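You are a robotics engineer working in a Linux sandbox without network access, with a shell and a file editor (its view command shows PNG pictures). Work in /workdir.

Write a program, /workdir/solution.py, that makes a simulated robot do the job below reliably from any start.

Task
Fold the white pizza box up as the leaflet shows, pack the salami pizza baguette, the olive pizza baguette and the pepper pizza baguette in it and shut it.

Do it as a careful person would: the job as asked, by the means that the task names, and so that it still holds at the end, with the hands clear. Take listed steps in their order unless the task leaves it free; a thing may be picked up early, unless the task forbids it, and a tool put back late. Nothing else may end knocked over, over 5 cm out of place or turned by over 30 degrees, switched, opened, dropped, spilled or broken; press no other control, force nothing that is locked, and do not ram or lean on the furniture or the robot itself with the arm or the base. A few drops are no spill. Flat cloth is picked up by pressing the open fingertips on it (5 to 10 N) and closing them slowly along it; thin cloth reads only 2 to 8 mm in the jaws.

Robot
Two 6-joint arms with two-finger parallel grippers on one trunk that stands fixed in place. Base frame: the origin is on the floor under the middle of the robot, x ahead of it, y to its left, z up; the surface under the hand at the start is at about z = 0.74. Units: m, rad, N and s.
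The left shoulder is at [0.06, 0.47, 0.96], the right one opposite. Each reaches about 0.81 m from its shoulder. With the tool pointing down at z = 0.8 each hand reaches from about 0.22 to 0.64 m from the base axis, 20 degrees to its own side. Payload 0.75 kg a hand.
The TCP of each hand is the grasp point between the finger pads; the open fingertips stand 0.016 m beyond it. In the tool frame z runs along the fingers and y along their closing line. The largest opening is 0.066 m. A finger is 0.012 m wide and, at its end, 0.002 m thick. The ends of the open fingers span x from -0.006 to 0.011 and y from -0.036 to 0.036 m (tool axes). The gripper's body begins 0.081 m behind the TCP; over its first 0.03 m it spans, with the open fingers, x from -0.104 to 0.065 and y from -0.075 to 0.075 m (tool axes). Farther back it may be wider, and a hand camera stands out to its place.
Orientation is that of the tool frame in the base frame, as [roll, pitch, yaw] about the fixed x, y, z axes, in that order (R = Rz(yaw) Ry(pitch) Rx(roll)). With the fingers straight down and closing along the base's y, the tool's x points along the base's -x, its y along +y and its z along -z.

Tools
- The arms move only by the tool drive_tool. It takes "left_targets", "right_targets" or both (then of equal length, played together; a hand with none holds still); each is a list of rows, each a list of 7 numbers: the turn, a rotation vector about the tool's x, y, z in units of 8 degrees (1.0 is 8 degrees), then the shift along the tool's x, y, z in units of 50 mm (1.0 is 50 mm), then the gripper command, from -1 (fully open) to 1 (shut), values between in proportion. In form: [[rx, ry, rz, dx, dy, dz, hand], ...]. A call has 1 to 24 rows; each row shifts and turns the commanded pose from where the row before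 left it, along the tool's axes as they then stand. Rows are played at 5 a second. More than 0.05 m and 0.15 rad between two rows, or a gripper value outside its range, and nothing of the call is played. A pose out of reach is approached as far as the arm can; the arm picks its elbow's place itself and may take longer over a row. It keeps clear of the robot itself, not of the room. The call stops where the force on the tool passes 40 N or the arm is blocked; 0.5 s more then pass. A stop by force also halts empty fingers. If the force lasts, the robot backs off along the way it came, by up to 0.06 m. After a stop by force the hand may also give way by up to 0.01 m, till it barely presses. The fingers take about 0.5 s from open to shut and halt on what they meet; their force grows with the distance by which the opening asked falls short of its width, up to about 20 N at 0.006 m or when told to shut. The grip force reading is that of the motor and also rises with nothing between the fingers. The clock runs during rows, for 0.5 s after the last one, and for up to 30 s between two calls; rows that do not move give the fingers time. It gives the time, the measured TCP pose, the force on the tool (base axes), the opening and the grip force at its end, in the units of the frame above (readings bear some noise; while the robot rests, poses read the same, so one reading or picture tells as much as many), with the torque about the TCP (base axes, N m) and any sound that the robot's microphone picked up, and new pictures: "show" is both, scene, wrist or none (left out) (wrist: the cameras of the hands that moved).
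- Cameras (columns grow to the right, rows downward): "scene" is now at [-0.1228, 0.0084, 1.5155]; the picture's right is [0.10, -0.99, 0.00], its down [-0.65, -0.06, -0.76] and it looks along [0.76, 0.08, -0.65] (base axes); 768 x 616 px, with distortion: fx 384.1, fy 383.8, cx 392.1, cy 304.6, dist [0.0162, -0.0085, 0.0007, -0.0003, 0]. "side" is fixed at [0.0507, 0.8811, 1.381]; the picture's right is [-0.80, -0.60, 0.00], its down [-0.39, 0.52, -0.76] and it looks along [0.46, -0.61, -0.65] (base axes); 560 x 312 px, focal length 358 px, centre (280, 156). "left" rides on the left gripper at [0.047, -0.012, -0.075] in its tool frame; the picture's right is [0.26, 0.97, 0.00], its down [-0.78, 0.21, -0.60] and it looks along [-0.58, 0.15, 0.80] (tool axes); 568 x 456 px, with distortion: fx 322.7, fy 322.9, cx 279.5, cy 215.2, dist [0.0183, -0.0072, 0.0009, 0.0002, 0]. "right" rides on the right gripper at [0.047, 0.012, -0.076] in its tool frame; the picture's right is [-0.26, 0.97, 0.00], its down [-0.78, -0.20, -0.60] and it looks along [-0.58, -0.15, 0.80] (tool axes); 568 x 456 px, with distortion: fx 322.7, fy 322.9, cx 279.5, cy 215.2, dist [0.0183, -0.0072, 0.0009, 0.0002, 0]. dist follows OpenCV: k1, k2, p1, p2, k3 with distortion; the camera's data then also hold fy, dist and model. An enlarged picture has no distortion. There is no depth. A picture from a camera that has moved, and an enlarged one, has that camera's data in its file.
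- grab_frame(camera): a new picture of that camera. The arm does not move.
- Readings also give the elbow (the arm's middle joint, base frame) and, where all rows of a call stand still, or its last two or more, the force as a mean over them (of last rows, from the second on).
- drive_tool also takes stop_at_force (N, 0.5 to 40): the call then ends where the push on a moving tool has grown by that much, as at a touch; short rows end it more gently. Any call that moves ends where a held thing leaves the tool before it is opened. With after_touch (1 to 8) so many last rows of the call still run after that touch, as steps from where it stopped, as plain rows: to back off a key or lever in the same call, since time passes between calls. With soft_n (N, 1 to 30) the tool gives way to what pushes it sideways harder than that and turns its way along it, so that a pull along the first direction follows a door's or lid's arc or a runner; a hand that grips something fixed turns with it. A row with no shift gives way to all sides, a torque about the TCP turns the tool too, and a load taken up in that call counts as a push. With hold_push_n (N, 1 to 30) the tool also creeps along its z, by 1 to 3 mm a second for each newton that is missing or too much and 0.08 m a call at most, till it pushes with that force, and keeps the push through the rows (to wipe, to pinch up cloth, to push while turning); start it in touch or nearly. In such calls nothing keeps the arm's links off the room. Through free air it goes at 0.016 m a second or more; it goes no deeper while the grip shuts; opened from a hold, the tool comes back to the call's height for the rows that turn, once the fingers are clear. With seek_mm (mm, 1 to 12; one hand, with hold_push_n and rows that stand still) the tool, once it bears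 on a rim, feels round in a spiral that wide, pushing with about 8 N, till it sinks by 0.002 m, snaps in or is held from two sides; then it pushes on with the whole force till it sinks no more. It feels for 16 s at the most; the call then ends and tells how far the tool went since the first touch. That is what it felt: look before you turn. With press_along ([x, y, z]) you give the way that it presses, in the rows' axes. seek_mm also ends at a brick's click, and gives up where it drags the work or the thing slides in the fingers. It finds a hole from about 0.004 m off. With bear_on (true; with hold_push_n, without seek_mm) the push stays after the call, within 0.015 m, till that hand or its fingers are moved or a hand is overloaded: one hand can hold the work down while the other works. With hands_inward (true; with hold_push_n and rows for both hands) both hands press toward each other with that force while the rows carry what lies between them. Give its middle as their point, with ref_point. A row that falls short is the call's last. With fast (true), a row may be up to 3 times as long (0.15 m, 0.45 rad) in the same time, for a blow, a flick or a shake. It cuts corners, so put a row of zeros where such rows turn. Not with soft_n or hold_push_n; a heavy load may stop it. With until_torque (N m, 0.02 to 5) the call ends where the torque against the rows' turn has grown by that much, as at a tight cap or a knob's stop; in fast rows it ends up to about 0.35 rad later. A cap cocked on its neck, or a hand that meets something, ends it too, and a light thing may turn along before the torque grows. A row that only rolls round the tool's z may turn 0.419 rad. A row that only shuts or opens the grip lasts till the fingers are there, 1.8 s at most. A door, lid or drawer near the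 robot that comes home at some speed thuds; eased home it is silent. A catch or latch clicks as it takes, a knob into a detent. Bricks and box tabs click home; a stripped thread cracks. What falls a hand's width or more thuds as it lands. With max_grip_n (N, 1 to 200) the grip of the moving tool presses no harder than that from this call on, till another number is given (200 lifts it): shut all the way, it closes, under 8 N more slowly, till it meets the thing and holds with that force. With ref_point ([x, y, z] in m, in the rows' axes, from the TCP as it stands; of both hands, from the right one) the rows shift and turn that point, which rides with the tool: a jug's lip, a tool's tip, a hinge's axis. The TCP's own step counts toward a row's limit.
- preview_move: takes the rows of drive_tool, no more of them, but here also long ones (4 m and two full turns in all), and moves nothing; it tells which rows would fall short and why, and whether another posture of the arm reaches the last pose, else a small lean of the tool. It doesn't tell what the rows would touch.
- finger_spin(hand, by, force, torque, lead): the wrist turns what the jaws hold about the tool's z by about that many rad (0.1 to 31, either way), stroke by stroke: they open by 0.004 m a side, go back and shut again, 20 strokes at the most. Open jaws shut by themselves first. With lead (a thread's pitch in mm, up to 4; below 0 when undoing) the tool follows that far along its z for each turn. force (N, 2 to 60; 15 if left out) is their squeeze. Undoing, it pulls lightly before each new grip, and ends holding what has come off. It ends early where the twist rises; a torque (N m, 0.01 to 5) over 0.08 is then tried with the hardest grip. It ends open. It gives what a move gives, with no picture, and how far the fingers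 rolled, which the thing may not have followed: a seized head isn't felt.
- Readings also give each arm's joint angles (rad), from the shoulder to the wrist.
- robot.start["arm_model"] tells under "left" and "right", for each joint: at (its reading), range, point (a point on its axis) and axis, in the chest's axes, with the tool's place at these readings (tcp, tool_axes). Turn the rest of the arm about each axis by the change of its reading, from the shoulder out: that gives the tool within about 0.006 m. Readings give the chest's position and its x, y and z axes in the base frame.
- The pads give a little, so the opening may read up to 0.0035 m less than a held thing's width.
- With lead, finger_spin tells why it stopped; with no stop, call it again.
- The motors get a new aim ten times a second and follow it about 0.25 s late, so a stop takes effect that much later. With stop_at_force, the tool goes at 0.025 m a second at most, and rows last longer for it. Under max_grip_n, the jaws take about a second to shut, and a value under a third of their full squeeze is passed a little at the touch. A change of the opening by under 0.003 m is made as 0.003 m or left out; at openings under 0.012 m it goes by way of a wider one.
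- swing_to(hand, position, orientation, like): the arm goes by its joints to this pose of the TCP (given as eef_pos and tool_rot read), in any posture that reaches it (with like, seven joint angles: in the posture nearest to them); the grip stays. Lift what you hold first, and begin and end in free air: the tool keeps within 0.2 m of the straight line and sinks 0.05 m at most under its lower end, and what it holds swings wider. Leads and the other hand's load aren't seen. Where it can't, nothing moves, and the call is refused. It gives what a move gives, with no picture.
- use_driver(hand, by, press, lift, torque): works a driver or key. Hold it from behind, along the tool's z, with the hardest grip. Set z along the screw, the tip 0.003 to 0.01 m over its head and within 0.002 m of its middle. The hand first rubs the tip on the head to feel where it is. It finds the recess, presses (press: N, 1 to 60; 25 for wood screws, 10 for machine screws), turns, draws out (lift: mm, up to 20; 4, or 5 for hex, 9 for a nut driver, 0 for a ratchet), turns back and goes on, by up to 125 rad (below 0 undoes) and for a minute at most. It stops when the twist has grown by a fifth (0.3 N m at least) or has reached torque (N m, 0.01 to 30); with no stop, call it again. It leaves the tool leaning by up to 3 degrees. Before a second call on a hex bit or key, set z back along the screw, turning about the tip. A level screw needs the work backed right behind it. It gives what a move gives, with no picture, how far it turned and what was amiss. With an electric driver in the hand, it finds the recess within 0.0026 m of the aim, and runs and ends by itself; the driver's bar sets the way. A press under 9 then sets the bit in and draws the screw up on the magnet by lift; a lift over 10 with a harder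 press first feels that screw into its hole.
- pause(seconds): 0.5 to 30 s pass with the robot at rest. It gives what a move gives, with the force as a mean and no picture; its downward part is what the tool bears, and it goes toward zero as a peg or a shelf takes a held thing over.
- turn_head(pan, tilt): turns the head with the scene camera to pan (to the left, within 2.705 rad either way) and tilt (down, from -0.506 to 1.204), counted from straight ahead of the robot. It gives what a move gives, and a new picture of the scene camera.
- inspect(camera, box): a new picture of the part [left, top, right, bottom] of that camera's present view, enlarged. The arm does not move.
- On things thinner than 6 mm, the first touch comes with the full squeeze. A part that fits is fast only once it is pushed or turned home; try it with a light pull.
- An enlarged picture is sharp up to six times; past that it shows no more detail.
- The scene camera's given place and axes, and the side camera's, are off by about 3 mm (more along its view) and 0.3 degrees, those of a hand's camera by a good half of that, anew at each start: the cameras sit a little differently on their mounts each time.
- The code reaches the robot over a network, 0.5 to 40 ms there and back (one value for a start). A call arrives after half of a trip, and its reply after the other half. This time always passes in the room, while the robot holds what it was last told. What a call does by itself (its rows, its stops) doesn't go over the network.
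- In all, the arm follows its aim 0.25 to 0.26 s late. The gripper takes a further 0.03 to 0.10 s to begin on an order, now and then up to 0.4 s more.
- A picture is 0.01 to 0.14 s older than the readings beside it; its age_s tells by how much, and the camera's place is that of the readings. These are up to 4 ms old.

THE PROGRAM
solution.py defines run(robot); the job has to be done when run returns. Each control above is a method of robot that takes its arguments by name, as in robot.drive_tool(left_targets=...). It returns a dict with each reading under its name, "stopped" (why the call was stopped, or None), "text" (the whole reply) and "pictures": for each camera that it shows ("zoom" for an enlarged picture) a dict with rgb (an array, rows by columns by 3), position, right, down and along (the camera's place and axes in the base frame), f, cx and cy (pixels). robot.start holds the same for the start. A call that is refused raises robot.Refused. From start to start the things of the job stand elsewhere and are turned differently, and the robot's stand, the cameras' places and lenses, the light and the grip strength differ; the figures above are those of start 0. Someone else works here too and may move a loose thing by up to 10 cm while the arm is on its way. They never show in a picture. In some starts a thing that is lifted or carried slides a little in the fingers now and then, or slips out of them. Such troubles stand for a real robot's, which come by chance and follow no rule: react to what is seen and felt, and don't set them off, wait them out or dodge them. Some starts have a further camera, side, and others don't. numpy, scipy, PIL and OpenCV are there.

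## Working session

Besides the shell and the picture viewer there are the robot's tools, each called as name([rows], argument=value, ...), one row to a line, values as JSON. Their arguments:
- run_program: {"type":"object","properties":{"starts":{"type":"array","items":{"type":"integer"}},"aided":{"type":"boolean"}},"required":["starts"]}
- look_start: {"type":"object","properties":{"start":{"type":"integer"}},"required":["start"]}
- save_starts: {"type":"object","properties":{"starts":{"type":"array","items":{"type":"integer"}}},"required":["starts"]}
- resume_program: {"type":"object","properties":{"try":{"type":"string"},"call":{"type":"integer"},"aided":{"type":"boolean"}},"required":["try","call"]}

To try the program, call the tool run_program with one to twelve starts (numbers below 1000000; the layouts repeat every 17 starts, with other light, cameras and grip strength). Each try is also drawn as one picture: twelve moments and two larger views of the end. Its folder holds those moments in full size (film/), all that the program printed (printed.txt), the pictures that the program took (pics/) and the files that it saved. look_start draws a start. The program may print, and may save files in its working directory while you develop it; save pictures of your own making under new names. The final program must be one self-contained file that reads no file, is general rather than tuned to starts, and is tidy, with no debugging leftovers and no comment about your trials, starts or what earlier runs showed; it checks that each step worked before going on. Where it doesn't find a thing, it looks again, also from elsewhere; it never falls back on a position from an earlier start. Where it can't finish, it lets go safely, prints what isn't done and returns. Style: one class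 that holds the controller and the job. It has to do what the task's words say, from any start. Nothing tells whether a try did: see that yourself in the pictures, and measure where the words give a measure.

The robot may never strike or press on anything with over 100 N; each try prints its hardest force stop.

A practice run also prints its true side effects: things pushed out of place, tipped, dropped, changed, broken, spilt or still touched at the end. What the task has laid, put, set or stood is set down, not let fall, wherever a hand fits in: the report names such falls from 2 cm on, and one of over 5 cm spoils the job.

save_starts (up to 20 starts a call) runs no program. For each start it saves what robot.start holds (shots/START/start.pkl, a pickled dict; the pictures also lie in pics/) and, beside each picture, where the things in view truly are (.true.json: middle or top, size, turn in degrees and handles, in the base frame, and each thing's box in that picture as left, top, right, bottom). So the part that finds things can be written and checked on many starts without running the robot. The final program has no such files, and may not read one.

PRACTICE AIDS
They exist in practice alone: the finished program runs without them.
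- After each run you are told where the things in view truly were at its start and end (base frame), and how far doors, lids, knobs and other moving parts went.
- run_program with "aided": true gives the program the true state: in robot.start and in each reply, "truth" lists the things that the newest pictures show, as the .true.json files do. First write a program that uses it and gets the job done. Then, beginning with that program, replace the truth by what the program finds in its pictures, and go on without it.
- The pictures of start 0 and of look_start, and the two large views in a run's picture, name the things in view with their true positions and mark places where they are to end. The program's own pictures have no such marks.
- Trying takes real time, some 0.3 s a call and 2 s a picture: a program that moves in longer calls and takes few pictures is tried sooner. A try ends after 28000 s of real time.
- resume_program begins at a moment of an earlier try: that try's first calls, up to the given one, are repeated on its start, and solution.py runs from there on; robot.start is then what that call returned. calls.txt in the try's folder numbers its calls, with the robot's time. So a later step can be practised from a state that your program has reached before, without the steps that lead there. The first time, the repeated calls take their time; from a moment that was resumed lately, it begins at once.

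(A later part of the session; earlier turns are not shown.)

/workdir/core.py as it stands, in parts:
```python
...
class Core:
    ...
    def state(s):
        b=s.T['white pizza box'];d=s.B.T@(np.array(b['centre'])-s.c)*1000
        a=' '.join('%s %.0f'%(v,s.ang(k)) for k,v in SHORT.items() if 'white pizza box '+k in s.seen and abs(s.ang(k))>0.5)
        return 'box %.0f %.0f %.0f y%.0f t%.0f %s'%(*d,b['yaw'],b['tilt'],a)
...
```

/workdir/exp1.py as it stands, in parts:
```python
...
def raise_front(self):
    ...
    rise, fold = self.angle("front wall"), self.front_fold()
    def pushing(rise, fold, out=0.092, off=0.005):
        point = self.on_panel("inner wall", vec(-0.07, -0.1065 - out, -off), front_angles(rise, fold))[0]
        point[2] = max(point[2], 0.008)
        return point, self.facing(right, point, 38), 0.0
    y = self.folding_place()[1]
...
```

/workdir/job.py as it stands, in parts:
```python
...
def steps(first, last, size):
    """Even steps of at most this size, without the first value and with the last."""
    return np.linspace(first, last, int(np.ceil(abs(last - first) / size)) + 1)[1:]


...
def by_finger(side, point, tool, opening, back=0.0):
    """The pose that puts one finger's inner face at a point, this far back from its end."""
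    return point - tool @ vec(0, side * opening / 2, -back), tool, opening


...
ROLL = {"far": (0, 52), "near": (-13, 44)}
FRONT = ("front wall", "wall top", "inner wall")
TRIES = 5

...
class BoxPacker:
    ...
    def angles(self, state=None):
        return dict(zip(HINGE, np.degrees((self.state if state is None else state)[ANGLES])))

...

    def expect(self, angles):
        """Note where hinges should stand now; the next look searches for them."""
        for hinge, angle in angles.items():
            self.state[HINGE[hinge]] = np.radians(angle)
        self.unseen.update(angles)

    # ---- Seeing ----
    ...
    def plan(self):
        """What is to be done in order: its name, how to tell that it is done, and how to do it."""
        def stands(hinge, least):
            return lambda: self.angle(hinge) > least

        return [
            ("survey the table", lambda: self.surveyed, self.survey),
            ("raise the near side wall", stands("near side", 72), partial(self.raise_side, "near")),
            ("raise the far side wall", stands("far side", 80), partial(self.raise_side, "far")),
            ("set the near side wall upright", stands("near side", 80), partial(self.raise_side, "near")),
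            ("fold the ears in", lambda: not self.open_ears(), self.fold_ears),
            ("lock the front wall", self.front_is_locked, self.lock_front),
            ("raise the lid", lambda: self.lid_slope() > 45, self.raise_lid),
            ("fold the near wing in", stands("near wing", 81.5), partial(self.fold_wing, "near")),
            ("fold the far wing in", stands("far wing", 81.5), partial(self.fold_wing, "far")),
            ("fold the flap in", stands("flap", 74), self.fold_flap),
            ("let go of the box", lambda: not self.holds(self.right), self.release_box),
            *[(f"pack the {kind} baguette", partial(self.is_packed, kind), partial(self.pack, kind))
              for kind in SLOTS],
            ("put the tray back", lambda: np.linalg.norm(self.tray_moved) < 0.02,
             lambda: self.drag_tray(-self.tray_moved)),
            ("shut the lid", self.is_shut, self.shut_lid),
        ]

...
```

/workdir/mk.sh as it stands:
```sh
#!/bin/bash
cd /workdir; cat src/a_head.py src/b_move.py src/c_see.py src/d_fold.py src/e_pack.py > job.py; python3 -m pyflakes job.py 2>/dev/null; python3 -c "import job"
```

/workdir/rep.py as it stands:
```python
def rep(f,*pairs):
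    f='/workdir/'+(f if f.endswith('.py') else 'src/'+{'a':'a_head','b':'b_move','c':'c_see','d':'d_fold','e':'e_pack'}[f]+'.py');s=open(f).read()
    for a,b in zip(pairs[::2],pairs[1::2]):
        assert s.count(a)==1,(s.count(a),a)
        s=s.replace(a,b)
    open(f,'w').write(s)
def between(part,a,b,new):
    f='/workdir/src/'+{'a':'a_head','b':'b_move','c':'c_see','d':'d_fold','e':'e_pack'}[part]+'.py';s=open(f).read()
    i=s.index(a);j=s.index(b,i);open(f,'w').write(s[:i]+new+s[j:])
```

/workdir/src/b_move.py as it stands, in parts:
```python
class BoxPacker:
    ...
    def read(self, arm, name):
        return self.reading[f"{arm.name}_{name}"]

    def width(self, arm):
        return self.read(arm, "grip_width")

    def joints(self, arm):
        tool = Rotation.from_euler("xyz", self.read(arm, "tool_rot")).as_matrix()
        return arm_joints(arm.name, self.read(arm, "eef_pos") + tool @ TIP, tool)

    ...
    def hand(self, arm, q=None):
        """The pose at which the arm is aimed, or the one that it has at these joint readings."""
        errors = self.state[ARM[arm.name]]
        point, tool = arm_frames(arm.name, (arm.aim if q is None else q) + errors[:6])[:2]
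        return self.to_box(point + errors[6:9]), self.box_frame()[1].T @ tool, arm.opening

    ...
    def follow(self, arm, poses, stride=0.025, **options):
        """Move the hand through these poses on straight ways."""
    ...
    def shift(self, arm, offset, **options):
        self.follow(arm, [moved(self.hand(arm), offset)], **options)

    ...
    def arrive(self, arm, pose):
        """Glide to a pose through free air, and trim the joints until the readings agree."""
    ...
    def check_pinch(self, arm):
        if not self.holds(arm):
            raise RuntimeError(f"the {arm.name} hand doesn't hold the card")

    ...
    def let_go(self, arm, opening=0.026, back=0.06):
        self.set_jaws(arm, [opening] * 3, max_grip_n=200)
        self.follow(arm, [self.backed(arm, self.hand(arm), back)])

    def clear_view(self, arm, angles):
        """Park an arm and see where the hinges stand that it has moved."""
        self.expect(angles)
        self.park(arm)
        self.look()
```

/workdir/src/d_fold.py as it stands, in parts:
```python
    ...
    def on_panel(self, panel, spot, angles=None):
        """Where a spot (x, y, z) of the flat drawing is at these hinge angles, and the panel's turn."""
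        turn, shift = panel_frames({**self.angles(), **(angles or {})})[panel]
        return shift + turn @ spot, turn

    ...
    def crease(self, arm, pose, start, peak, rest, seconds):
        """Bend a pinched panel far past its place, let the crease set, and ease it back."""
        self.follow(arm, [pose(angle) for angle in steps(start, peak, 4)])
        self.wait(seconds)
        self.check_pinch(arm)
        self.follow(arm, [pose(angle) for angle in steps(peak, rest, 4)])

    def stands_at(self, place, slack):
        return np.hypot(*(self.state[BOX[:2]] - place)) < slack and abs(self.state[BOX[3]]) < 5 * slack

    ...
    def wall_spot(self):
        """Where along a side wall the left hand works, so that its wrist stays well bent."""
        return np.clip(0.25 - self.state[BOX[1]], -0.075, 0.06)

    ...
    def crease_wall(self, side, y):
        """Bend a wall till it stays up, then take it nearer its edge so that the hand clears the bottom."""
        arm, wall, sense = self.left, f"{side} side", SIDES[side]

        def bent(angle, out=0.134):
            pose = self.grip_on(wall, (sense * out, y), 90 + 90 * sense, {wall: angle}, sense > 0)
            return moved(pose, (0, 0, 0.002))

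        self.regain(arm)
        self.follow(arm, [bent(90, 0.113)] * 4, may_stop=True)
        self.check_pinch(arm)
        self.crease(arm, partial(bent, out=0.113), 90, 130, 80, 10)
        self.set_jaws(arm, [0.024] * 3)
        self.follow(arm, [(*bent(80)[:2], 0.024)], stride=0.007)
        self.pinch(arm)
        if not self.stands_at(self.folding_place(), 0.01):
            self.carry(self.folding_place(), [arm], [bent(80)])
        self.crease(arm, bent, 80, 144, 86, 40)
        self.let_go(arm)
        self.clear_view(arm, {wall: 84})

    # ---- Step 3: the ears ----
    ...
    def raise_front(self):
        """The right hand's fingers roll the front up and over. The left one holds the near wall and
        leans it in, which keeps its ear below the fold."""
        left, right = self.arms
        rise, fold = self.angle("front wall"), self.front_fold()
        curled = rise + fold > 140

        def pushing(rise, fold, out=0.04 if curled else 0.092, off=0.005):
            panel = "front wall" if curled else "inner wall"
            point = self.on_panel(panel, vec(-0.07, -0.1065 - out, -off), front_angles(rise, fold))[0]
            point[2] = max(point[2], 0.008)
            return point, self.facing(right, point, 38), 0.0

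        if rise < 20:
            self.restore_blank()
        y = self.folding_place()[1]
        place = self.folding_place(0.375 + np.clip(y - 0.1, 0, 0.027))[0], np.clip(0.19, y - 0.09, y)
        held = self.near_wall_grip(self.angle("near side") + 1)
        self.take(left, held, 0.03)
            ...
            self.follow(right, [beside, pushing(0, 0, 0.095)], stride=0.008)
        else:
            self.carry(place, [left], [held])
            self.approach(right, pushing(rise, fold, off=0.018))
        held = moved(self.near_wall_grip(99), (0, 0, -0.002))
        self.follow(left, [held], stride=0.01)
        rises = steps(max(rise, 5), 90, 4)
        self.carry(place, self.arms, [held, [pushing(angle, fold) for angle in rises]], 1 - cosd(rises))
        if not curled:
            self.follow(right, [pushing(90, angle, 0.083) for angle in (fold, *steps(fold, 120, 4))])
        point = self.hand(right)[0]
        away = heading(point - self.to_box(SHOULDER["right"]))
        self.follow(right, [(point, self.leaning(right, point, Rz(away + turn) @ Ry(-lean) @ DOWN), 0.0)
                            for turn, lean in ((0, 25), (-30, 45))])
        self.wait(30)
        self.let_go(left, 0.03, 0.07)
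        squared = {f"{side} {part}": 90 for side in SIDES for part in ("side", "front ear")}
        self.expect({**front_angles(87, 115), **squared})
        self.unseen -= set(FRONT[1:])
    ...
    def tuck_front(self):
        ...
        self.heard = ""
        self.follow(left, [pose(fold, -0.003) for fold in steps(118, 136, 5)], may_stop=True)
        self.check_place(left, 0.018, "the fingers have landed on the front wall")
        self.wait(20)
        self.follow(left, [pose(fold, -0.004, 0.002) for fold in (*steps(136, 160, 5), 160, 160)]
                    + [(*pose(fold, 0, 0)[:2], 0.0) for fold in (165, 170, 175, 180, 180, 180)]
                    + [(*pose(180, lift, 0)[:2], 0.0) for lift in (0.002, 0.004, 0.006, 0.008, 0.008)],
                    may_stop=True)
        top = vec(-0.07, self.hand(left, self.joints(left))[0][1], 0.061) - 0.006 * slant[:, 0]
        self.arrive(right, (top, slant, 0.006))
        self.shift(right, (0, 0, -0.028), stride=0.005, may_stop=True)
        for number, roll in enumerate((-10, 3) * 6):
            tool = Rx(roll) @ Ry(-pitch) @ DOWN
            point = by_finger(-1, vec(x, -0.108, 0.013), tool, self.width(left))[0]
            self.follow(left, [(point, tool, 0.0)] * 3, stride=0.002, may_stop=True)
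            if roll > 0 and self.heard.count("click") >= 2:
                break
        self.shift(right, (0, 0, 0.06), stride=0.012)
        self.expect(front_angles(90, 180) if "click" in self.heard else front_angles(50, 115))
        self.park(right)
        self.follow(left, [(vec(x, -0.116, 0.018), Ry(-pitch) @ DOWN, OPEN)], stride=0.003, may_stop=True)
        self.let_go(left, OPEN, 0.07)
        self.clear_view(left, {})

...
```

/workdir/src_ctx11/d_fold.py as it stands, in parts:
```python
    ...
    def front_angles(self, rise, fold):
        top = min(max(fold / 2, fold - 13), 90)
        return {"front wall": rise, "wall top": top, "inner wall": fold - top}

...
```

```bash
cd /workdir; python3 - <<'EOF'
from rep import rep, between
rep('c','''    def expect(self, angles):
        """Note where hinges should stand now; the next look searches for them."""
        for hinge, angle in angles.items():
            self.state[HINGE[hinge]] = np.radians(angle)
        self.unseen.update(angles)
''','''    def expect(self, angles, felt=False):
        """Note where hinges should stand now. The next look searches for them, unless it was felt."""
        for hinge, angle in angles.items():
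            self.state[HINGE[hinge]] = self.resting[NAMES.index(hinge) - 1] = np.radians(angle)
        if not felt:
            self.unseen.update(angles)
''')
rep('d','''        self.let_go(arm)
        self.clear_view(arm, {wall: 84})
''','''        self.check_pinch(arm)
        self.let_go(arm)
        self.expect({wall: 83}, felt=True)
        self.clear_view(arm, {})
''',
'''        curled = rise + fold > 140

        def pushing(rise, fold, out=0.04 if curled else 0.092, off=0.005):
            panel = "front wall" if curled else "inner wall"
            point = self.on_panel(panel, vec(-0.07, -0.1065 - out, -off), front_angles(rise, fold))[0]
''','''
        def pushing(rise, fold, out=0.092, off=0.005):
            point = self.on_panel("inner wall", vec(-0.07, -0.1065 - out, -off), front_angles(rise, fold))[0]
''',
'''        if not curled:
            self.follow(right, [pushing(90, angle, 0.083) for angle in (fold, *steps(fold, 120, 4))])
''','''        self.follow(right, [pushing(90, angle, 0.083) for angle in (fold, *steps(fold, 120, 4))])
''')
s=open('src/d_fold.py').read()
a=s.index('        top = vec(-0.07, self.hand(left');b=s.index('        self.expect(front_angles(90, 180) if')
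s=s[:a]+'''        for offset in (0, 0.004, -0.003):
            top = vec(-0.07, self.hand(left, self.joints(left))[0][1] + offset, 0.061) - 0.006 * slant[:, 0]
            self.arrive(right, (top, slant, 0.006))
            self.shift(right, (0, 0, -0.028), stride=0.005, may_stop=True)
            for roll in (-10, 3) * 3:
                if roll > 0 or self.heard.count("click") < 2:
                    tool = Rx(roll) @ Ry(-pitch) @ DOWN
                    point = by_finger(-1, vec(x, -0.108, 0.013), tool, self.width(left))[0]
                    self.follow(left, [(point, tool, 0.0)] * 3, stride=0.002, may_stop=True)
            self.shift(right, (0, 0, 0.06), stride=0.012)
            if self.heard.count("click") >= 2:
                break
'''+s[b:]
open('src/d_fold.py','w').write(s)
rep('e','stands("far side", 80)','stands("far side", 77)','stands("near side", 80)','stands("near side", 77)')
rep('a','TRIES = 5','TRIES = 6')
EOF
cat /tmp/rolls.py; for r in 066 067; do python3 /tmp/rolls.py $r | cut -c1-170; done
```

```text
import re,glob,sys
for d in sorted(glob.glob('/workdir/runs/'+sys.argv[1]+'_start*')):
    L=open(d+'/log.txt').read().split('\n');out=[];last='';bx=''
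    for i,l in enumerate(L):
        m=re.search(r'LOOK.*box \[ ?(\d+)\. +(-?\d+).*FS (\d+)/(\S+)',l)
        if m: last=m[3]+'/'+m[4];bx=m[1]+','+m[2]
        if 'roll_wall far' in l or 'crease_wall far' in l or 'crease_side far' in l:
            w=[re.search(r'w (\S+)/',x)[1] for x in L[i-1:i+2] if re.search(r' w \S+/',x)]
            out.append('%s %s@%s w%s'%(last,l.split()[2][0],bx,'>'.join(w)))
    print(d[-7:],' | '.join(out)[:200])
start34  r@ w | 29/? r@409,239 w | 39/? c@411,242 w | 40/? r@374,246 w | 43/? c@366,248 w
start35  r@ w | 32/? r@397,294 w | 43/? c@394,296 w | 42/? r@395,297 w | 47/? c@391,301 w
start36  r@ w | 34/? r@403,246 w | 35/? r@401,248 w | 39/? c@405,249 w | 38/? r@366,258 w | 44/? c@361,261 w | 37/? r@333,259 w
start37  r@ w | 31/? r@399,202 w | 32/? r@397,205 w | 34/? r@394,207 w | 34/? r@391,210 w | 41/? c@382,215 w
start38  r@ w | 30/? r@411,231 w | 33/? c@411,233 w
start39  r@ w | 31/? r@410,207 w | 41/? c@407,208 w
start40  r@ w | 32/? r@403,221 w | 32/? r@401,222 w | 33/? c@404,225 w | 37/? r@375,227 w | 40/? c@376,229 w | 37/? r@334,235 w | 43/? c@327,238 w
start41  r@ w | 30/? r@412,287 w | 31/? r@409,290 w | 35/? c@411,293 w | 29/? r@346,292 w | 41/? c@346,295 w
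start42  r@ w | 27/? r@403,201 w | 34/? c@403,203 w
start43  r@ w | 15/? r@400,224 w | 14/? r@401,229 w | 28/? r@401,233 w | 33/? c@400,239 w
start44  r@ w | 29/? r@405,341 w | 38/? c@404,341 w
start46  r@ w | 30/? r@412,85 w | 31/? c@414,85 w
start45 18/21 r@402,207 w46.3>42.8 | 24/27 c@403,207 w19.5>13.2 | 26/30 c@404,206 w12.0>3.9 | 79/78 c@404,206 w12.6>1.9
start47 18/20 r@425,268 w45.0>43.7 | 41/40 c@426,270 w13.7>2.0
start48 17/19 r@404,189 w52.3>43.7 | 32/38 c@402,190 w13.4>1.9
start49 17/19 r@400,269 w53.6>43.6 | 39/39 c@397,272 w13.7>4.0
start50 19/20 r@405,201 w51.6>43.2 | 31/39!! c@404,202 w11.8>3.6
start51 18/20 r@431,238 w51.5>43.5 | 39/39 c@424,241 w17.6>3.2
start52 18/20 r@404,296 w51.7>43.7 | 39/39 c@405,296 w14.4>2.2
start54 18/20 r@403,198 w45.2>43.6 | 37/41 c@403,197 w12.4>2.0
start58 13/15 r@422,290 w45.5>43.0 | 10/12 r@426,288 w45.2>43.0 | 10/11 r@428,287 w46.3>44.6 | 17/18 r@425,290 w45.5>44.8 | 37/37 c@430,291 w12.1>3.4
start59 
start60 18/20 r@401,219 w45.2>44.7 | 36/37 c@401,220 w12.3>4.1
start61 17/19 r@406,337 w43.9>42.8 | 12/14 r@406,338 w54.1>43.9 | 15/16 r@403,341 w47.9>44.5 | 32/37 c@406,343 w13.3>3.7
```

```bash
cd /workdir; python3 - <<'EOF'
from rep import rep
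rep('d','elif self.angle(wall) < 24 or','elif self.angle(wall) < LOW_WALL or','self.wall_spot(), self.angle(wall) < 24','self.wall_spot(), self.angle(wall) < LOW_WALL')
rep('a','ROLL = {"far": (0, 52), "near": (-13, 44)}','LOW_WALL, ROLL = 28, {"far": (0, 52), "near": (-13, 44)}')
EOF
./mk.sh; echo '{"until":15,"oracle":false,"misses":6,"film":[]}' > dev.json; python3 dry2.py 2>&1 | tail -25 | cut -c1-220
```

```text
   tip_blank r room -2; roll_wall l jump -22; fold_wing l q2 -1; shut_lid hands 12; push_lid hands 14
L5 rows 3267 [402. 210.] [402. 190.] [410. 105.] [410. 170.] [378. 112.] tray [-97.  10.] l26 r26 r18 tray [ 97. -10.] [418. 170.] 
   tip_blank r room -2; roll_wall l jump -22; fold_wing l q2 -1; pack r q1 1; shut_lid hands 12; push_lid hands 14
L6 rows 3298 [402. 217.] [402. 190.] [410. 112.] [410. 170.] [378. 109.] tray [-47.   0.] l26 r26 r18 tray [47. -0.] [418. 170.] 
   survey/travel l q2 -0; tip_blank r room -2; roll_wall l jump -22; fold_wing l q2 -1; pack r q1 2; shut_lid hands 12; push_lid hands 14
L7 rows 3272 [415. 284.] [415. 194.] [425. 179.] [425. 179.] [410. 256.] tray [-84.  80.] l0 l0 l35 tray [ 84. -80.] [460. 179.] 
   fold_front_ear hands 16; fold_wing l q2 2; hold_box r q1 2; release_box r q1 2; drag r room -14; lift_off r room -4; lower_lid r room 9; shut_lid hands 12; push_lid hands 14
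L8 rows 3295 [402. 206.] [402. 190.] [410. 101.] [410. 170.] [378. 108.] tray [-44.  10.] l26 r26 r18 tray [ 44. -10.] [418. 170.] 
   tip_blank r room -2; roll_wall l jump -22; raise_front/carry r jump -28; fold_wing l q2 -1; shut_lid hands 12; push_lid hands 14
L9 rows 3290 [402. 220.] [402. 190.] [410. 115.] [410. 170.] [378. 192.] tray [-67.  60.] l35 l10 l0 tray [ 67. -60.] [418. 170.] 
   tip_blank r room -2; roll_wall l jump -22; fold_wing l q2 -1; shut_lid hands 12; push_lid hands 14
L10 rows 3160 [402. 334.] [402. 244.] [410. 229.] [410. 229.] [378. 246.] tray [-21.   0.] l35 l18 l10 tray [21. -0.] [418. 229.] 
   tip_blank r room -2; roll_wall l jump -23; fold_front_ear hands 20; fold_wing l q2 2; lower_lid r room 9; shut_lid hands 12; push_lid hands 14
L11 rows 3274 [402. 211.] [402. 190.] [410. 106.] [410. 170.] [378. 223.] tray [-82. 100.] l35 l10 l0 tray [  82. -100.] [418. 170.] 
   tip_blank r room -2; roll_wall l jump -22; fold_wing l q2 -1; drag r room -11; lift_off r room 9; shut_lid hands 12; push_lid hands 14
L12 rows 3248 [402.  95.] [375.  95.] [410. -70.] [410. 170.] [378. -73.] r0 r0 r0 [418.   5.] 
   tuck_front/travel hands 19; tuck_front hands 18; fold_wing l q2 -1; shut_lid hands 12; push_lid hands 14
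L13 rows 3297 [420. 272.] [420. 190.] [430. 167.] [430. 170.] [415. 234.] tray [-62.  50.] l0 l10 l35 tray [ 62. -50.] [465. 170.] 
   fold_front_ear hands 15; fold_wing l q2 2; drag r room 9; lift_off r room 9; lower_lid r room 9; shut_lid hands 12; push_lid hands 14
L14 rows 3132 [402. 178.] [402. 178.] [410.  13.] [410. 170.] [378.  10.] r10 r0 r10 [418.  88.] 
   fold_wing l q2 -1; shut_lid hands 12; push_lid hands 14
L15 rows 3257 [402. 265.] [402. 190.] [410. 160.] [410. 170.] [378. 247.] tray [-111.   70.] l0 l10 l35 tray [111. -70.] [418. 170.] 
   tip_blank r room -2; roll_wall l jump -22; fold_wing l q2 -1; drag r room -5; lift_off r room -4; lower_lid r room 9; shut_lid hands 12; push_lid hands 14
L16 rows 3134 [402. 200.] [402. 190.] [410.  57.] [410. 170.] [378.  54.] r26 r10 r26 [418. 132.] 
   roll_wall l jump -22; fold_wing l q2 -1; shut_lid hands 12; push_lid hands 14
```

```bash
cd /workdir; sed -n '262,342p' src/c_see.py; sed -n '1,/def back_off/p' src/e_pack.py
```

```text
    def hand_view(self, arm):
        return self.make_view(self.call("grab_frame", camera=arm.name)["pictures"][arm.name], arm)

    def look(self, arm=None):
        """See where the box is, near its last place or farther off, and check an arm against it."""
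        if not any(self.fit_box(self.zoom_on(self.card_points(), reach + 0.03), reach, least)
                   for reach, least in ((0.02, 0.75), (0.13, 0.55))):
            raise RuntimeError("the box can't be made out")
        if arm:
            self.fit_hand(self.hand_view(arm))

    def find_box(self):
        """Search the whole table for the box, with the head turned other ways if need be."""
        for pan, tilt in ((0.2, 0.9), (0.55, 0.9), (-0.15, 0.9), (0.2, 0.7)):
            self.scene = self.call("turn_head", pan=pan, tilt=tilt)["pictures"]["scene"]
            if self.fit_box(self.zoom_on(self.card_points(), 0.25), 0.25, 0.6):
                return self.look()
        raise RuntimeError("the box is not to be found")

    def from_above(self, view, image, xs, ys, height):
        """An image of the view redrawn on a level grid: rows follow x and columns y."""
        points = np.stack(np.meshgrid(xs, ys, [self.state[BOX[2]] + height], indexing="ij"), -1)
        pixels = project(view.picture, self.camera(view, self.state), points[:, :, 0])
        return cv2.remap(image, pixels.astype("f4"), None, cv2.INTER_LINEAR)

    def measure_table(self, view):
        """Find the table's near edge, and how far the table is free past both ends of the blank."""
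        xs, ys = np.arange(0.2, 0.7, 0.002), self.state[BOX[1]] + np.arange(-0.5, 0.7, 0.002)
        red = self.from_above(view, view.rgb[..., 0].copy(), xs, ys, 0) + 1e-3
        wood = self.from_above(view, view.wood, xs, ys, 0) > 0.5
        cells = np.stack(np.meshgrid(xs, ys, [0], indexing="ij"), -1)[:, :, 0]
        blank = cv2.dilate((panel_at(self.to_box(cells)) >= 0).astype("u1"), disc(6)) > 0
        rise = gaussian_filter1d(np.log(red), 1, 0, order=1)
        rise = (np.minimum(rise, 0.1) * (np.roll(wood, -4, 0) & ~blank)).sum(1) / (~blank).sum(1)
        rise[xs > self.state[BOX[0]] - 0.05] = 0
        peaks = (rise > 0.5 * rise.max()) & (rise >= np.roll(rise, 1)) & (rise >= np.roll(rise, -1))
        self.edge = xs[peaks][-1]
        taken = ~(wood | blank) & (xs[:, None] > self.edge + 0.012) & (xs[:, None] < self.edge + 0.28)
        blocked, middle = taken.sum(0) > 8, self.to_room((0, 0.1, 0))[1]
        self.free = (max(ys[blocked & (ys < middle)], default=ys[0]),
                     min(ys[blocked & (ys > middle)], default=ys[-1]))

    def outlines(self, view, image, shape, middle, reach, yaws, height, cell=0.002):
        """Where the image is bright just inside a shape and dark outside: (score, point, yaw), best first."""
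        grid = np.arange(-reach - shape[0], reach + shape[0], cell)
        top = self.from_above(view, image, middle[0] + grid, middle[1] + grid, height)
        span = np.arange(-round(1.3 * shape[0] / cell), round(1.3 * shape[0] / cell) + 1) * cell
        local, scores = np.stack(np.meshgrid(span, span, indexing="ij"), -1), []
        for yaw in yaws:
            distance = outside(local @ Rz(yaw)[:2, :2], shape)
            inner, outer = (np.exp(-((distance - at) / 0.003)**2) for at in (-0.003, 0.005))
            scores.append(cv2.filter2D(top, -1, (inner / inner.sum() - outer / outer.sum()).astype("f4")))
        best, near = np.max(scores, 0), np.abs(grid) <= reach
        peaks = np.argwhere((best >= cv2.dilate(best, disc(0.03 / cell))) & near & near[:, None])
        found = [(best[i, j], vec(middle[0] + grid[i], middle[1] + grid[j], self.state[BOX[2]]),
                  yaws[np.argmax([score[i, j] for score in scores])]) for i, j in peaks]
        return sorted(found, key=lambda match: -match[0])

    def find_food(self):
        """The baguettes by kind as (point, yaw), and the tray under or beside them."""
        middle = vec(0.5, (self.free[0] + self.state[BOX[1]]) / 2 - 0.04, self.state[BOX[2]])
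        view, food = self.zoom_on(middle + np.outer((-1, 1), (0, 0.12, 0)), 0.24), {}
        matches = self.outlines(view, view.sauce, SAUCE, middle, 0.32, np.arange(0, 180, 4), SAUCE_HEIGHT)
        for score, point, yaw in matches:
            spots = np.array(list(product(np.arange(-0.055, 0.055, 0.001), np.arange(-0.012, 0.012, 0.001),
                                          [SAUCE_HEIGHT])))
            pixels = project(view.picture, self.camera(view, self.state), point + spots @ Rz(yaw).T)
            red, green, blue = (sample(view.rgb[..., k], pixels) for k in range(3))
            cheese = np.mean((green > 1.3 * blue) & (red < 1.4 * green))
            toppings = {"salami": np.mean(red > 2 * green) / 0.4,
                        "olive": np.mean(red < 0.35 * np.percentile(red, 80)) / 0.08,
                        "pepper": np.mean((green > red) & (green > 1.3 * blue)) / 0.06}
            if score > 0.2 and cheese > 0.1:
                food.setdefault(max(toppings, key=toppings.get), (point, yaw))
        around = self.tray[0] if self.tray else vec(0.5, self.free[0] - 0.1)
        score, *tray = self.outlines(view, 1 - view.wood, TRAY, around, 0.14, np.arange(-40, 41, 2), 0.01)[0]
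        self.tray = tray if score > 0.3 else None
        if self.tray:
            self.free = tray[0][1] + np.abs(Rz(tray[1])[1, :2]) @ TRAY[:2], self.free[1]
        return food
    # ---- Packing ----

    def from_room(self, point, tool, opening):
        return self.to_box(point), self.box_frame()[1].T @ tool, opening

    def baguette_grip(self, arm, point, yaw, pitch):
        """The open jaws round a baguette's middle, leaning along it toward the shoulder."""
        along = Rz(yaw)[:, 0] * np.sign(Rz(yaw)[:, 0] @ (point - SHOULDER[arm.name]))
        tip = point + (0, 0, TRAY_FLOOR + 0.0025 + 0.004 * sind(pitch))
        return self.from_room(tip, Rz(heading(along)) @ Ry(-pitch) @ DOWN, OPEN)

    def slot_grip(self, arm, kind, pitch, box):
        turn = rotmat((0, 0, box[3]))
        slot = box[:3] + turn @ vec(SLOTS[kind], 0.007 * SENSE[arm.name], CARD - TRAY_FLOOR)
        return self.baguette_grip(arm, slot, heading(turn[:, 1]), min(pitch, 26))

    def packing_way(self, kind, point, yaw, box):
        """The arm and the least pitch with which one grip takes a baguette to its slot, if any."""
        for pitch, arm in product((0, 10, 18, 26, 35), self.arms):
            if pitch > 26 and arm is self.left and box[1] - point[1] < 0.238:
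                continue
            poses = self.baguette_grip(arm, point, yaw, pitch), self.slot_grip(arm, kind, pitch, box)
            if all(self.reaches(arm, *moved(pose, (0, 0, lift))[:2]) for pose in poses for lift in (0, LIFT)):
                return arm, pitch
        return None

    def arrange(self, food):
        """Move the box, and the tray as little as will do, till each baguette can go to its slot."""
        room = self.tray[0][0] - self.edge - 0.06 if self.tray else 0
        shifts = product(np.linspace(0, -max(room, 0), 13), np.linspace(0, 0.12 * bool(self.tray), 13), [0])
        for shift, gap in product(sorted(map(np.array, shifts), key=np.linalg.norm), (0.122, 0.142)):
            box = vec(max(0.378, self.edge + 0.075), self.free[0] + shift[1] + gap, self.state[BOX[2]], 0)
            if box[1] < min(self.free[1] - 0.3, 0.26) and all(
                    self.packing_way(kind, point + (shift + (slack, 0, 0)) * self.on_tray(point), yaw,
                                     box + (slack, 0, 0, 0))
                    for kind, (point, yaw) in food.items() for slack in (0, 0.008)):
                if not self.stands_at(box[:2], 0.006):
                    self.hold_box(box[:2], 0.006)
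                    self.release_box()
                if shift.any():
                    self.drag_tray(shift)
                return
        raise RuntimeError("a baguette is out of reach")

    def on_tray(self, point):
        return bool(self.tray) and outside(((point - self.tray[0]) @ Rz(self.tray[1]))[:2], TRAY) < 0

    def drag_tray(self, shift):
        """Slide the tray by two fingertips that press on a free strip of its floor."""
        food = self.find_food()
        if not self.tray:
            raise RuntimeError("the tray can't be made out")
        middle, yaw = self.tray
        strips = [middle + Rz(yaw) @ vec(along, 0, 0) for along in np.arange(-0.07, 0, 0.002)]
        strip = max(strips[::-1], key=lambda p: min([0.04] + [
            outside(((p - point) @ Rz(turn))[:2], SAUCE) for point, turn in food.values()]))
        for pitch, arm in product((0, 8, 16, 24), self.arms[::-1]):
            poses = [self.from_room(strip + way + (0, 0, 0.012), Rz(yaw) @ Ry(-pitch) @ DOWN, 0.06)
                     for way in (0, shift)]
            if all(self.reaches(arm, *pose[:2]) for pose in poses):
                break
        hover = moved(poses[0], (0, 0, 0.07))
        self.travel(arm, self.solve(arm, *hover[:2]), hover[2])
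        view = self.hand_view(arm)
        for point, turn in food.values():
            if outside(((strip - point) @ Rz(turn))[:2], SAUCE) < 0.03:
                self.sight_baguette(view, point, turn)
        self.arrive(arm, moved(poses[0], (0, 0, 0.02)))
        self.follow(arm, poses[:1], stride=0.006)
        self.drag(arm, shift, 9)
        self.park(arm)
        self.find_food()
        self.tray_moved = self.tray_moved + (self.tray[0] - middle if self.tray else shift)

    def sight_baguette(self, view, point, yaw, height=SAUCE_HEIGHT):
        """Place a baguette exactly by a hand's camera."""
        matches = self.outlines(view, view.sauce, SAUCE, point, 0.03, yaw + np.arange(-12, 13), height, 0.001)
        if not matches or matches[0][0] < 0.2:
            raise RuntimeError("the baguette isn't where it was")
        return matches[0][1:]

    def grasp_baguette(self, arm, point, yaw, pitch):
        hover = moved(self.baguette_grip(arm, point, yaw, pitch), (0, 0, LIFT))
        self.travel(arm, self.solve(arm, *hover[:2]), OPEN)
        pose = self.baguette_grip(arm, *self.sight_baguette(self.hand_view(arm), point, yaw), pitch)
        self.arrive(arm, moved(pose, (0, 0, 0.028)))
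        self.follow(arm, [pose], stride=0.006)
        for _ in range(3):
            self.set_jaws(arm, [0] * 8, max_grip_n=4.5)
            if self.width(arm) < 0.052:
                break
            self.shift(arm, (0, 0, 0.002))
        self.follow(arm, [(*moved(self.hand(arm), (0, 0, LIFT))[:2], 0.0)], stride=0.012)
        self.check_load(arm)

    def check_load(self, arm):
        if not 0.036 < self.width(arm) < 0.054:
            raise RuntimeError("the baguette isn't in the hand")

    def pack(self, kind):
        """Take one baguette from the tray and set it down in its slot."""
        self.placed.discard(kind)
        self.look()
        food = self.find_food()
        wanted = {name: food[name] for name in SLOTS if name in food and name not in self.placed}
        if kind not in wanted:
            raise RuntimeError(f"the {kind} baguette is not to be seen")
        if not all(self.packing_way(name, *at, self.state[BOX]) for name, at in wanted.items()):
            self.arrange(wanted)
            wanted = self.find_food()
        way = kind in wanted and self.packing_way(kind, *wanted[kind], self.state[BOX])
        if not way:
            raise RuntimeError(f"the {kind} baguette is out of reach")
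        arm, pitch = way
        self.grasp_baguette(arm, *wanted[kind], pitch)
        for _ in range(2):
            slot = (*self.slot_grip(arm, kind, pitch, self.state[BOX])[:2], 0.0)
            self.follow(arm, [moved(slot, (0, 0, LIFT))], stride=0.015)
            self.look()
        self.arrive(arm, moved(slot, (0, 0, 0.03)))
        self.check_load(arm)
        self.follow(arm, [slot], stride=0.005)
        if kind == "olive":
            self.shift(arm, (0.019, 0, 0), stride=0.004, may_stop=True)
        self.set_jaws(arm, [0.058] * 4, max_grip_n=200)
        self.placed.add(kind)
        self.shift(arm, (0, 0, LIFT), stride=0.012)
        self.clear_view(arm, {})

    def is_packed(self, kind):
        food = self.find_food() if kind in self.placed else {}
        return kind in food and np.abs(self.to_box(food[kind][0])[:2]).max() < 0.085

    # ---- Step 9: shutting ----

    def behind_lid(self, back, lid, out=0.09, off=0.005):
        """The left hand's shut fingers on the outside of the lid, this far out from its hinge."""
        point = self.on_panel("lid", vec(0, 0.1559 + out, -off), {"back wall": back, "lid": lid})[0]
        slope = back + lid
        tool = Rx(min(slope - 132, -22 - 0.6 * np.clip(slope - 135, 0, 25))) @ Ry(-15) @ DOWN
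        return point, self.leaning(self.left, point, tool), 0.0

    def push_lid(self, first, last, out):
        self.follow(self.left, [self.behind_lid(90, lid, out) for lid in steps(first, last, 3)])
        self.check_place(self.left, 0.011, "the lid catches")

    def lower_lid(self):
        """Push the lid over while the right hand holds the near wall, leaned out for the wing to enter."""
        left, right = self.arms
        self.attempt("fold the flap in", lambda: self.angle("flap") > 70, self.fold_flap)
        self.hold_box((self.edge + 0.125, np.clip(self.free[1] - 0.5, self.free[0] + 0.125, self.lid_place()[1])))
        back, lid = self.angle("back wall"), self.angle("lid")
        self.approach(left, self.behind_lid(back, lid, 0.15, 0.025), self.behind_lid(back, lid, 0.18, 0.055))
        self.follow(left, [self.behind_lid(back + (90 - back) * share, lid + (25 - lid) * share, 0.15 - 0.06 * share)
                           for share in steps(0, 1, 0.08)])
        point, tool, _ = self.hand(right)
        self.follow(right, [(point - (0.002, 0, 0), Ry(-5) @ tool, 0.0)] * 4, max_grip_n=10)
        self.push_lid(25, 38, 0.09)
        self.let_go(right, 0.024, 0.09)

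    def shut_lid(self):
        """The left hand pushes the lid down; the right one backs the box and tucks the flap in."""
        left, right = self.arms

        def at_front(y, z):
            return vec(-0.02, y, z), Rx(40) @ JAWS_X_FLIPPED, 0.0

        if self.lid_slope() < 128:
            self.lower_lid()
            self.follow(right, [at_front(-0.135, 0.08), at_front(-0.13, 0.04)])
            self.arrive(right, at_front(-0.114, 0.035))
        else:
            self.approach(right, at_front(-0.114, 0.035), at_front(-0.14, 0.06))
            self.approach(left, self.behind_lid(90, 38, 0.09, 0.015))
        for first, last in ((38, 45), (45, 51), (51, 57)):
            self.push_lid(first, last, 0.09)
        self.follow(left, [self.behind_lid(90, 57 + k, 0.09 + 0.008 * k) for k in range(1, 11)])
        self.follow(right, [at_front(-0.125, 0.04)])
        self.arrive(right, at_front(-0.125, 0.07))
        self.push_lid(67, 76, 0.17)
        self.follow(right, [at_front(-0.092, 0.07)], stride=0.005)
        self.push_lid(76, 84, 0.17)
        self.follow(right, [at_front(-0.125, 0.07), at_front(-0.125, 0.04)])
        self.follow(left, [self.behind_lid(90, lid, 0.17) for lid in steps(84, 93, 2)])
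        self.expect(dict.fromkeys(carried_by("back wall"), 90))
        self.wait(10)
        self.shift(left, (0, 0, 0.06), stride=0.01)
        self.shift(right, (0, -0.02, 0.06))
        self.park(right)
        self.wait(10)
        self.clear_view(left, {})

    def is_shut(self):
        return self.lid_slope() > 174 and self.angle("flap") > 45

    # ---- The job ----

    def survey(self):
        """Find the box and the table, and learn the arms' errors from views of the flat blank."""
        for arm in self.arms:
            self.park(arm)
        self.find_box()
        self.measure_table(self.zoom_on(self.card_points(), 0.2))
        self.find_food()
        views = {"left": [((-0.05, 0.26, 0.11), Rx(-45) @ Ry(-22) @ DOWN), ((0.06, 0.1, 0.09), Ry(-45) @ JAWS_X),
                          ((-0.08, 0.08, 0.08), Ry(40) @ JAWS_X), ((0, -0.08, 0.08), JAWS_X_FLIPPED)],
                 "right": [((-0.05, -0.2, 0.15), Rz(60) @ Ry(-38) @ DOWN),
                           ((-0.06, -0.12, 0.08), Rx(27) @ JAWS_X_FLIPPED)]}
        for arm in self.arms:
            for point, tool in views[arm.name]:
                q = self.solve(arm, vec(*point), self.leaning(arm, vec(*point), tool))
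                if within(q, JOINT_EASE) and self.gaps(arm, [(q, OPEN)])[0] > 0.025:
                    self.travel(arm, q, OPEN)
                    self.look(arm)
            self.park(arm)
        self.surveyed = True

    def withdraw(self, arm):
        """Set down a baguette if one is held, open the jaws and draw the hand back."""
        self.regain(arm)
        loaded = arm.opening == 0 and self.width(arm) > 0.03
        if loaded:
            drop = max(self.hand(arm)[0][2] - 0.007, 0)
            self.shift(arm, (0, 0, -drop), stride=0.004, stop_at_force=6, may_stop=True)
        opening = 0.06 if loaded else min(OPEN, self.width(arm) + 0.018)
        self.set_jaws(arm, [opening] * 3, max_grip_n=200, may_stop=True)
        self.follow(arm, [self.backed(arm, self.hand(arm), 0.07)], stride=0.012, may_stop=True)

    def back_off(self):
```

```bash
cd /workdir; python3 dry2.py 0 1 2 3 4 2>&1 | cut -c1-200; cp -r src src_ctx14; cat dev.json
```

```text
The box is folded, packed and shut.
The box is folded, packed and shut.
The box is folded, packed and shut.
The box is folded, packed and shut.
The box is folded, packed and shut.
L0 rows 3336 [420. 232.] [420. 190.] [430. 127.] [430. 170.] [415. 254.] tray [-114.  110.] l0 l10 l35 tray [ 114. -110.] [465. 170.] 
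   fold_wing l q2 2; hold_box/carry r q1 2; hold_box r q1 2; release_box r q1 2; drag r room -24; lift_off r room -4; shut_lid hands 12; push_lid hands 14
L1 rows 3196 [402. 297.] [402. 207.] [410. 192.] [410. 192.] [378. 229.] tray [-13.  20.] l0 l10 l35 tray [ 13. -20.] [418. 192.] 
   tip_blank r room -2; roll_wall l jump -22; fold_front_ear hands 18; fold_wing l q2 -0; lower_lid r room 9; shut_lid hands 12; push_lid hands 14
L2 rows 3227 [402. 244.] [402. 190.] [410. 139.] [410. 170.] [378. 196.] tray [-69.  60.] l35 l10 l0 tray [ 69. -60.] [418. 170.] 
   tip_blank r room -2; roll_wall l jump -22; fold_wing l q2 -1; drag r room 2; lift_off r room 9; lower_lid r room 9; shut_lid hands 12; push_lid hands 14
L3 rows 3274 [402. 200.] [402. 190.] [410.  65.] [410. 170.] [378. 102.] tray [-95.  20.] l35 r26 r18 tray [ 95. -20.] [418. 140.] 
   roll_wall l jump -22; fold_wing l q2 -1; shut_lid hands 12; push_lid hands 14
L4 rows 3249 [402. 224.] [402. 190.] [410. 119.] [410. 170.] [378. 126.] tray [-107.   10.] l10 l26 r26 tray [107. -10.] [418. 170.] 
   tip_blank r room -2; roll_wall l jump -22; fold_wing l q2 -1; shut_lid hands 12; push_lid hands 14
{"until":15,"oracle":false,"misses":6,"film":[]}
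```

run_program(starts=[62,63,64,65,66,67,68,69,70,71,72,73], aided=true)

```text
start 62: the program ran to its end; ended at 1581 s after 657 calls; force stops 0; side effects: none; picture: runs/075_start62/film.png
truly, at the start (base frame, m): white pizza box middle [0.463, 0.219, 0.741], turned -2.0 degrees; salami pizza baguette middle [0.573, -0.129, 0.754], turned 90.0 degrees; white pizza box inside top [0.463, 0.221, 0.743], turned -2.0 degrees; olive pizza baguette middle [0.493, -0.123, 0.754], turned 88.0 degrees; pepper pizza baguette middle [0.413, -0.117, 0.754], turned 86.0 degrees; white pizza box left side middle [0.332, 0.224, 0.741], turned to 0.0 degrees (shut 90.0, open 0.0); baking tray middle [0.493, -0.123, 0.746], turned 88.0 degrees; white pizza box left front ear middle [0.328, 0.091, 0.741], turned to -0.0 degrees (shut 90.0, open 0.0); white pizza box front wall middle [0.459, 0.088, 0.741], turned to -0.0 degrees (shut 90.0, open 0.0); white pizza box wall top middle [0.458, 0.06, 0.741], turned to -0.0 degrees (shut 90.0, open 0.0); white pizza box inner wall middle [0.457, 0.032, 0.741], turned to 0.0 degrees (shut 90.0, open 0.0); white pizza box left back ear middle [0.337, 0.354, 0.741], turned to 0.0 degrees (shut 90.0, open 0.0); white pizza box back wall middle [0.468, 0.35, 0.741], turned to -0.0 degrees (shut 90.0, open 0.0); blue t-shirt middle [0.49, -0.395, 0.779], its own corners (two of the hem, then the upper outer ends) [[0.409, -0.39, 0.746], [0.485, -0.372, 0.745], [0.506, -0.493, 0.745], [0.429, -0.322, 0.747]], the middle of its top edge [0.582, -0.448, 0.746], 17% lying open; white pizza box right side middle [0.594, 0.214, 0.741], turned to 0.0 degrees (shut 90.0, open 0.0); white tub middle [0.481, -0.405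, 0.777], turned -90.0 degrees
truly, at the end (base frame, m): white pizza box middle [0.414, 0.176, 0.741], turned 1.0 degrees; salami pizza baguette middle [0.477, 0.171, 0.753], turned 89.0 degrees; white pizza box inside top [0.414, 0.178, 0.743], turned 1.0 degrees; olive pizza baguette middle [0.421, 0.17, 0.753], turned 90.0 degrees; pepper pizza baguette middle [0.357, 0.169, 0.753], turned 91.0 degrees; blue t-shirt middle [0.49, -0.395, 0.779], its own corners (two of the hem, then the upper outer ends) [[0.409, -0.39, 0.746], [0.485, -0.372, 0.745], [0.506, -0.493, 0.745], [0.429, -0.322, 0.747]], the middle of its top edge [0.582, -0.448, 0.746], 17% lying open; white tub middle [0.481, -0.405, 0.777], turned -90.0 degrees; green shorts middle [0.477, 0.867, 0.777], its own corners (two of the hem, then the upper outer ends) [[0.425, 0.876, 0.745], [0.43, 0.759, 0.745], [0.538, 0.744, 0.747], [0.565, 0.894, 0.747]], the middle of its top edge [0.493, 0.789, 0.745], 18% lying open; red tub middle [0.476, 0.858, 0.777], turned -90.0 degrees; white pizza box left back ear middle [0.334, 0.278, 0.766], turned to 90.5 degrees (shut 90.0, open 0.0)
truly, parts that move: white pizza box left side turns from 90 (shut) to 0 (open) degrees: 0 at the start, 0 to 140.5 on the way, 89.4 at the end; white pizza box left front ear turns from 90 (shut) to 0 (open) degrees: -0 at the start, -9.7 to 151.6 on the way, 89.6 at the end; white pizza box front wall turns from 90 (shut) to 0 (open) degrees: -0 at the start, -0.5 to 90.6 on the way, 89.4 at the end; white pizza box wall top turns from 90 (shut) to 0 (open) degrees: -0 at the start, -0.1 to 97.2 on the way, 87 at the end; white pizza box inner wall turns from 90 (shut) to 0 (open) degrees: 0 at the start, 0 to 109.2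 on the way, 92.1 at the end; white pizza box left back ear turns from 90 (shut) to 0 (open) degrees: 0 at the start, -10 to 150.9 on the way, 90.5 at the end; white pizza box back wall turns from 90 (shut) to 0 (open) degrees: -0 at the start, -0.8 to 90.5 on the way, 90.5 at the end; white pizza box right side turns from 90 (shut) to 0 (open) degrees: 0 at the start, 0 to 143 on the way, 89.4 at the end
Trying to pack the salami baguette: the salami baguette is out of reach.
The box is folded, packed and shut.

start 63: the program ran to its end; ended at 1174 s after 460 calls; force stops 0; side effects: beach basket was pushed out of place; picture: runs/075_start63/film.png
truly, at the start (base frame, m): white pizza box middle [0.452, 0.033, 0.741], turned -3.0 degrees; salami pizza baguette middle [0.438, -0.314, 0.754], turned -82.0 degrees; white pizza box inside top [0.452, 0.035, 0.743], turned -3.0 degrees; olive pizza baguette middle [0.518, -0.309, 0.754], turned -84.0 degrees; pepper pizza baguette middle [0.598, -0.303, 0.754], turned -86.0 degrees; white pizza box left side middle [0.321, 0.04, 0.741], turned to 0.0 degrees (shut 90.0, open 0.0); white pizza box left back ear middle [0.328, 0.171, 0.741], turned to 0.0 degrees (shut 90.0, open 0.0); white pizza box back wall middle [0.459, 0.164, 0.741], turned to -0.0 degrees (shut 90.0, open 0.0); white pizza box left front ear middle [0.314, -0.092, 0.741], turned to -0.0 degrees (shut 90.0, open 0.0); white pizza box front wall middle [0.445, -0.098, 0.741], turned to -0.0 degrees (shut 90.0, open 0.0); white pizza box wall top middle [0.443, -0.126, 0.741], turned to -0.0 degrees (shut 90.0, open 0.0); baking tray middle [0.518, -0.309, 0.746], turned -84.0 degrees; white pizza box inner wall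 middle [0.442, -0.153, 0.741], turned to 0.0 degrees (shut 90.0, open 0.0); white pizza box right side middle [0.583, 0.026, 0.741], turned to 0.0 degrees (shut 90.0, open 0.0); white pizza box left lid wing middle [0.345, 0.3, 0.741], turned to 0.0 degrees (shut 90.0, open 0.0); white pizza box right back ear middle [0.59, 0.157, 0.741], turned to 0.0 degrees (shut 90.0, open 0.0)
truly, at the end (base frame, m): white pizza box middle [0.487, 0.235, 0.741], turned 7.0 degrees; salami pizza baguette middle [0.438, -0.314, 0.754], turned -82.0 degrees; white pizza box inside top [0.487, 0.236, 0.743], turned 7.0 degrees; olive pizza baguette middle [0.518, -0.309, 0.754], turned -84.0 degrees; pepper pizza baguette middle [0.598, -0.303, 0.754], turned -86.0 degrees; white pizza box left front ear middle [0.423, 0.123, 0.766], turned to 89.6 degrees (shut 90.0, open 0.0); white pizza box left side middle [0.382, 0.222, 0.766], turned to 90.8 degrees (shut 90.0, open 0.0); white pizza box wall top middle [0.499, 0.132, 0.791], turned to 80.8 degrees (shut 90.0, open 0.0); white pizza box inner wall middle [0.499, 0.136, 0.768], turned to 98.3 degrees (shut 90.0, open 0.0); white pizza box front wall middle [0.5, 0.129, 0.766], turned to 89.5 degrees (shut 90.0, open 0.0); white pizza box right front ear middle [0.576, 0.141, 0.767], turned to 89.6 degrees (shut 90.0, open 0.0); white pizza box left back ear middle [0.396, 0.331, 0.766], turned to 83.0 degrees (shut 90.0, open 0.0); white pizza box right side middle [0.593, 0.247, 0.766], turned to 88.9 degrees (shut 90.0, open 0.0); white pizza box back wall middle [0.472, 0.365, 0.741], turned to -0.0 degrees (shut 90.0, open 0.0); white pizza box right back ear middle [0.554, 0.349, 0.766], turned to 83.6 degrees (shut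 90.0, open 0.0); white pizza box left lid wing middle [0.336, 0.479, 0.742], turned to 0.1 degrees (shut 90.0, open 0.0)
truly, parts that move: white pizza box left side turns from 90 (shut) to 0 (open) degrees: 0 at the start, 0 to 141.7 on the way, 90.8 at the end; white pizza box left back ear turns from 90 (shut) to 0 (open) degrees: 0 at the start, -12.4 to 150 on the way, 83 at the end; white pizza box back wall turns from 90 (shut) to 0 (open) degrees: -0 at the start, -0.6 to 14.5 on the way, -0 at the end; white pizza box left front ear turns from 90 (shut) to 0 (open) degrees: -0 at the start, -12.1 to 148.7 on the way, 89.6 at the end; white pizza box front wall turns from 90 (shut) to 0 (open) degrees: -0 at the start, -1.4 to 90.5 on the way, 89.5 at the end; white pizza box wall top turns from 90 (shut) to 0 (open) degrees: -0 at the start, -0.2 to 97 on the way, 80.8 at the end; white pizza box inner wall turns from 90 (shut) to 0 (open) degrees: 0 at the start, 0 to 109.6 on the way, 98.3 at the end; white pizza box right side turns from 90 (shut) to 0 (open) degrees: 0 at the start, 0 to 143.4 on the way, 88.9 at the end
Trying to lock the front wall: the arm was stopped: out of reach.
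Trying to lock the front wall: the arm was stopped: out of reach.
Trying to raise the lid: the right arm doesn't reach.
Trying to raise the lid: the right arm doesn't reach.
Trying to raise the lid: the right arm doesn't reach.
Trying to raise the lid: the right arm doesn't reach.
Trying to raise the lid: the right arm doesn't reach.
dev stop at call 460

start 64: the program ran to its end; ended at 1762 s after 743 calls; force stops 0; side effects: none; picture: runs/075_start64/film.png
truly, at the start (base frame, m): white pizza box middle [0.509, 0.273, 0.741], turned 13.0 degrees; salami pizza baguette middle [0.413, -0.076, 0.754], turned -82.0 degrees; white pizza box inside top [0.509, 0.274, 0.743], turned 13.0 degrees; olive pizza baguette middle [0.493, -0.071, 0.754], turned -84.0 degrees; pepper pizza baguette middle [0.573, -0.065, 0.754], turned -86.0 degrees; white pizza box left side middle [0.381, 0.242, 0.741], turned to 0.0 degrees (shut 90.0, open 0.0); white pizza box left back ear middle [0.351, 0.369, 0.741], turned to 0.0 degrees (shut 90.0, open 0.0); white pizza box back wall middle [0.478, 0.4, 0.741], turned to -0.0 degrees (shut 90.0, open 0.0); white pizza box left front ear middle [0.412, 0.113, 0.741], turned to -0.0 degrees (shut 90.0, open 0.0); white pizza box front wall middle [0.539, 0.145, 0.741], turned to -0.0 degrees (shut 90.0, open 0.0); white pizza box wall top middle [0.546, 0.118, 0.741], turned to -0.0 degrees (shut 90.0, open 0.0); white pizza box right side middle [0.636, 0.303, 0.741], turned to 0.0 degrees (shut 90.0, open 0.0); baking tray middle [0.493, -0.071, 0.746], turned -84.0 degrees; white pizza box inner wall middle [0.552, 0.091, 0.741], turned to 0.0 degrees (shut 90.0, open 0.0); white pizza box right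 back ear middle [0.606, 0.43, 0.741], turned to 0.0 degrees (shut 90.0, open 0.0); white pizza box right front ear middle [0.667, 0.174, 0.741], turned to -0.0 degrees (shut 90.0, open 0.0)
truly, at the end (base frame, m): white pizza box middle [0.465, 0.184, 0.741], turned 0.0 degrees; salami pizza baguette middle [0.529, 0.173, 0.753], turned -95.0 degrees; white pizza box inside top [0.465, 0.186, 0.743], turned 0.0 degrees; pepper pizza baguette middle [0.409, 0.177, 0.753], turned -89.0 degrees; white pizza box left back ear middle [0.386, 0.288, 0.766], turned to 90.1 degrees (shut 90.0, open 0.0); blue t-shirt middle [0.54, -0.345, 0.779], its own corners (two of the hem, then the upper outer ends) [[0.459, -0.34, 0.746], [0.535, -0.322, 0.745], [0.557, -0.443, 0.745], [0.479, -0.272, 0.747]], the middle of its top edge [0.632, -0.398, 0.746], 17% lying open
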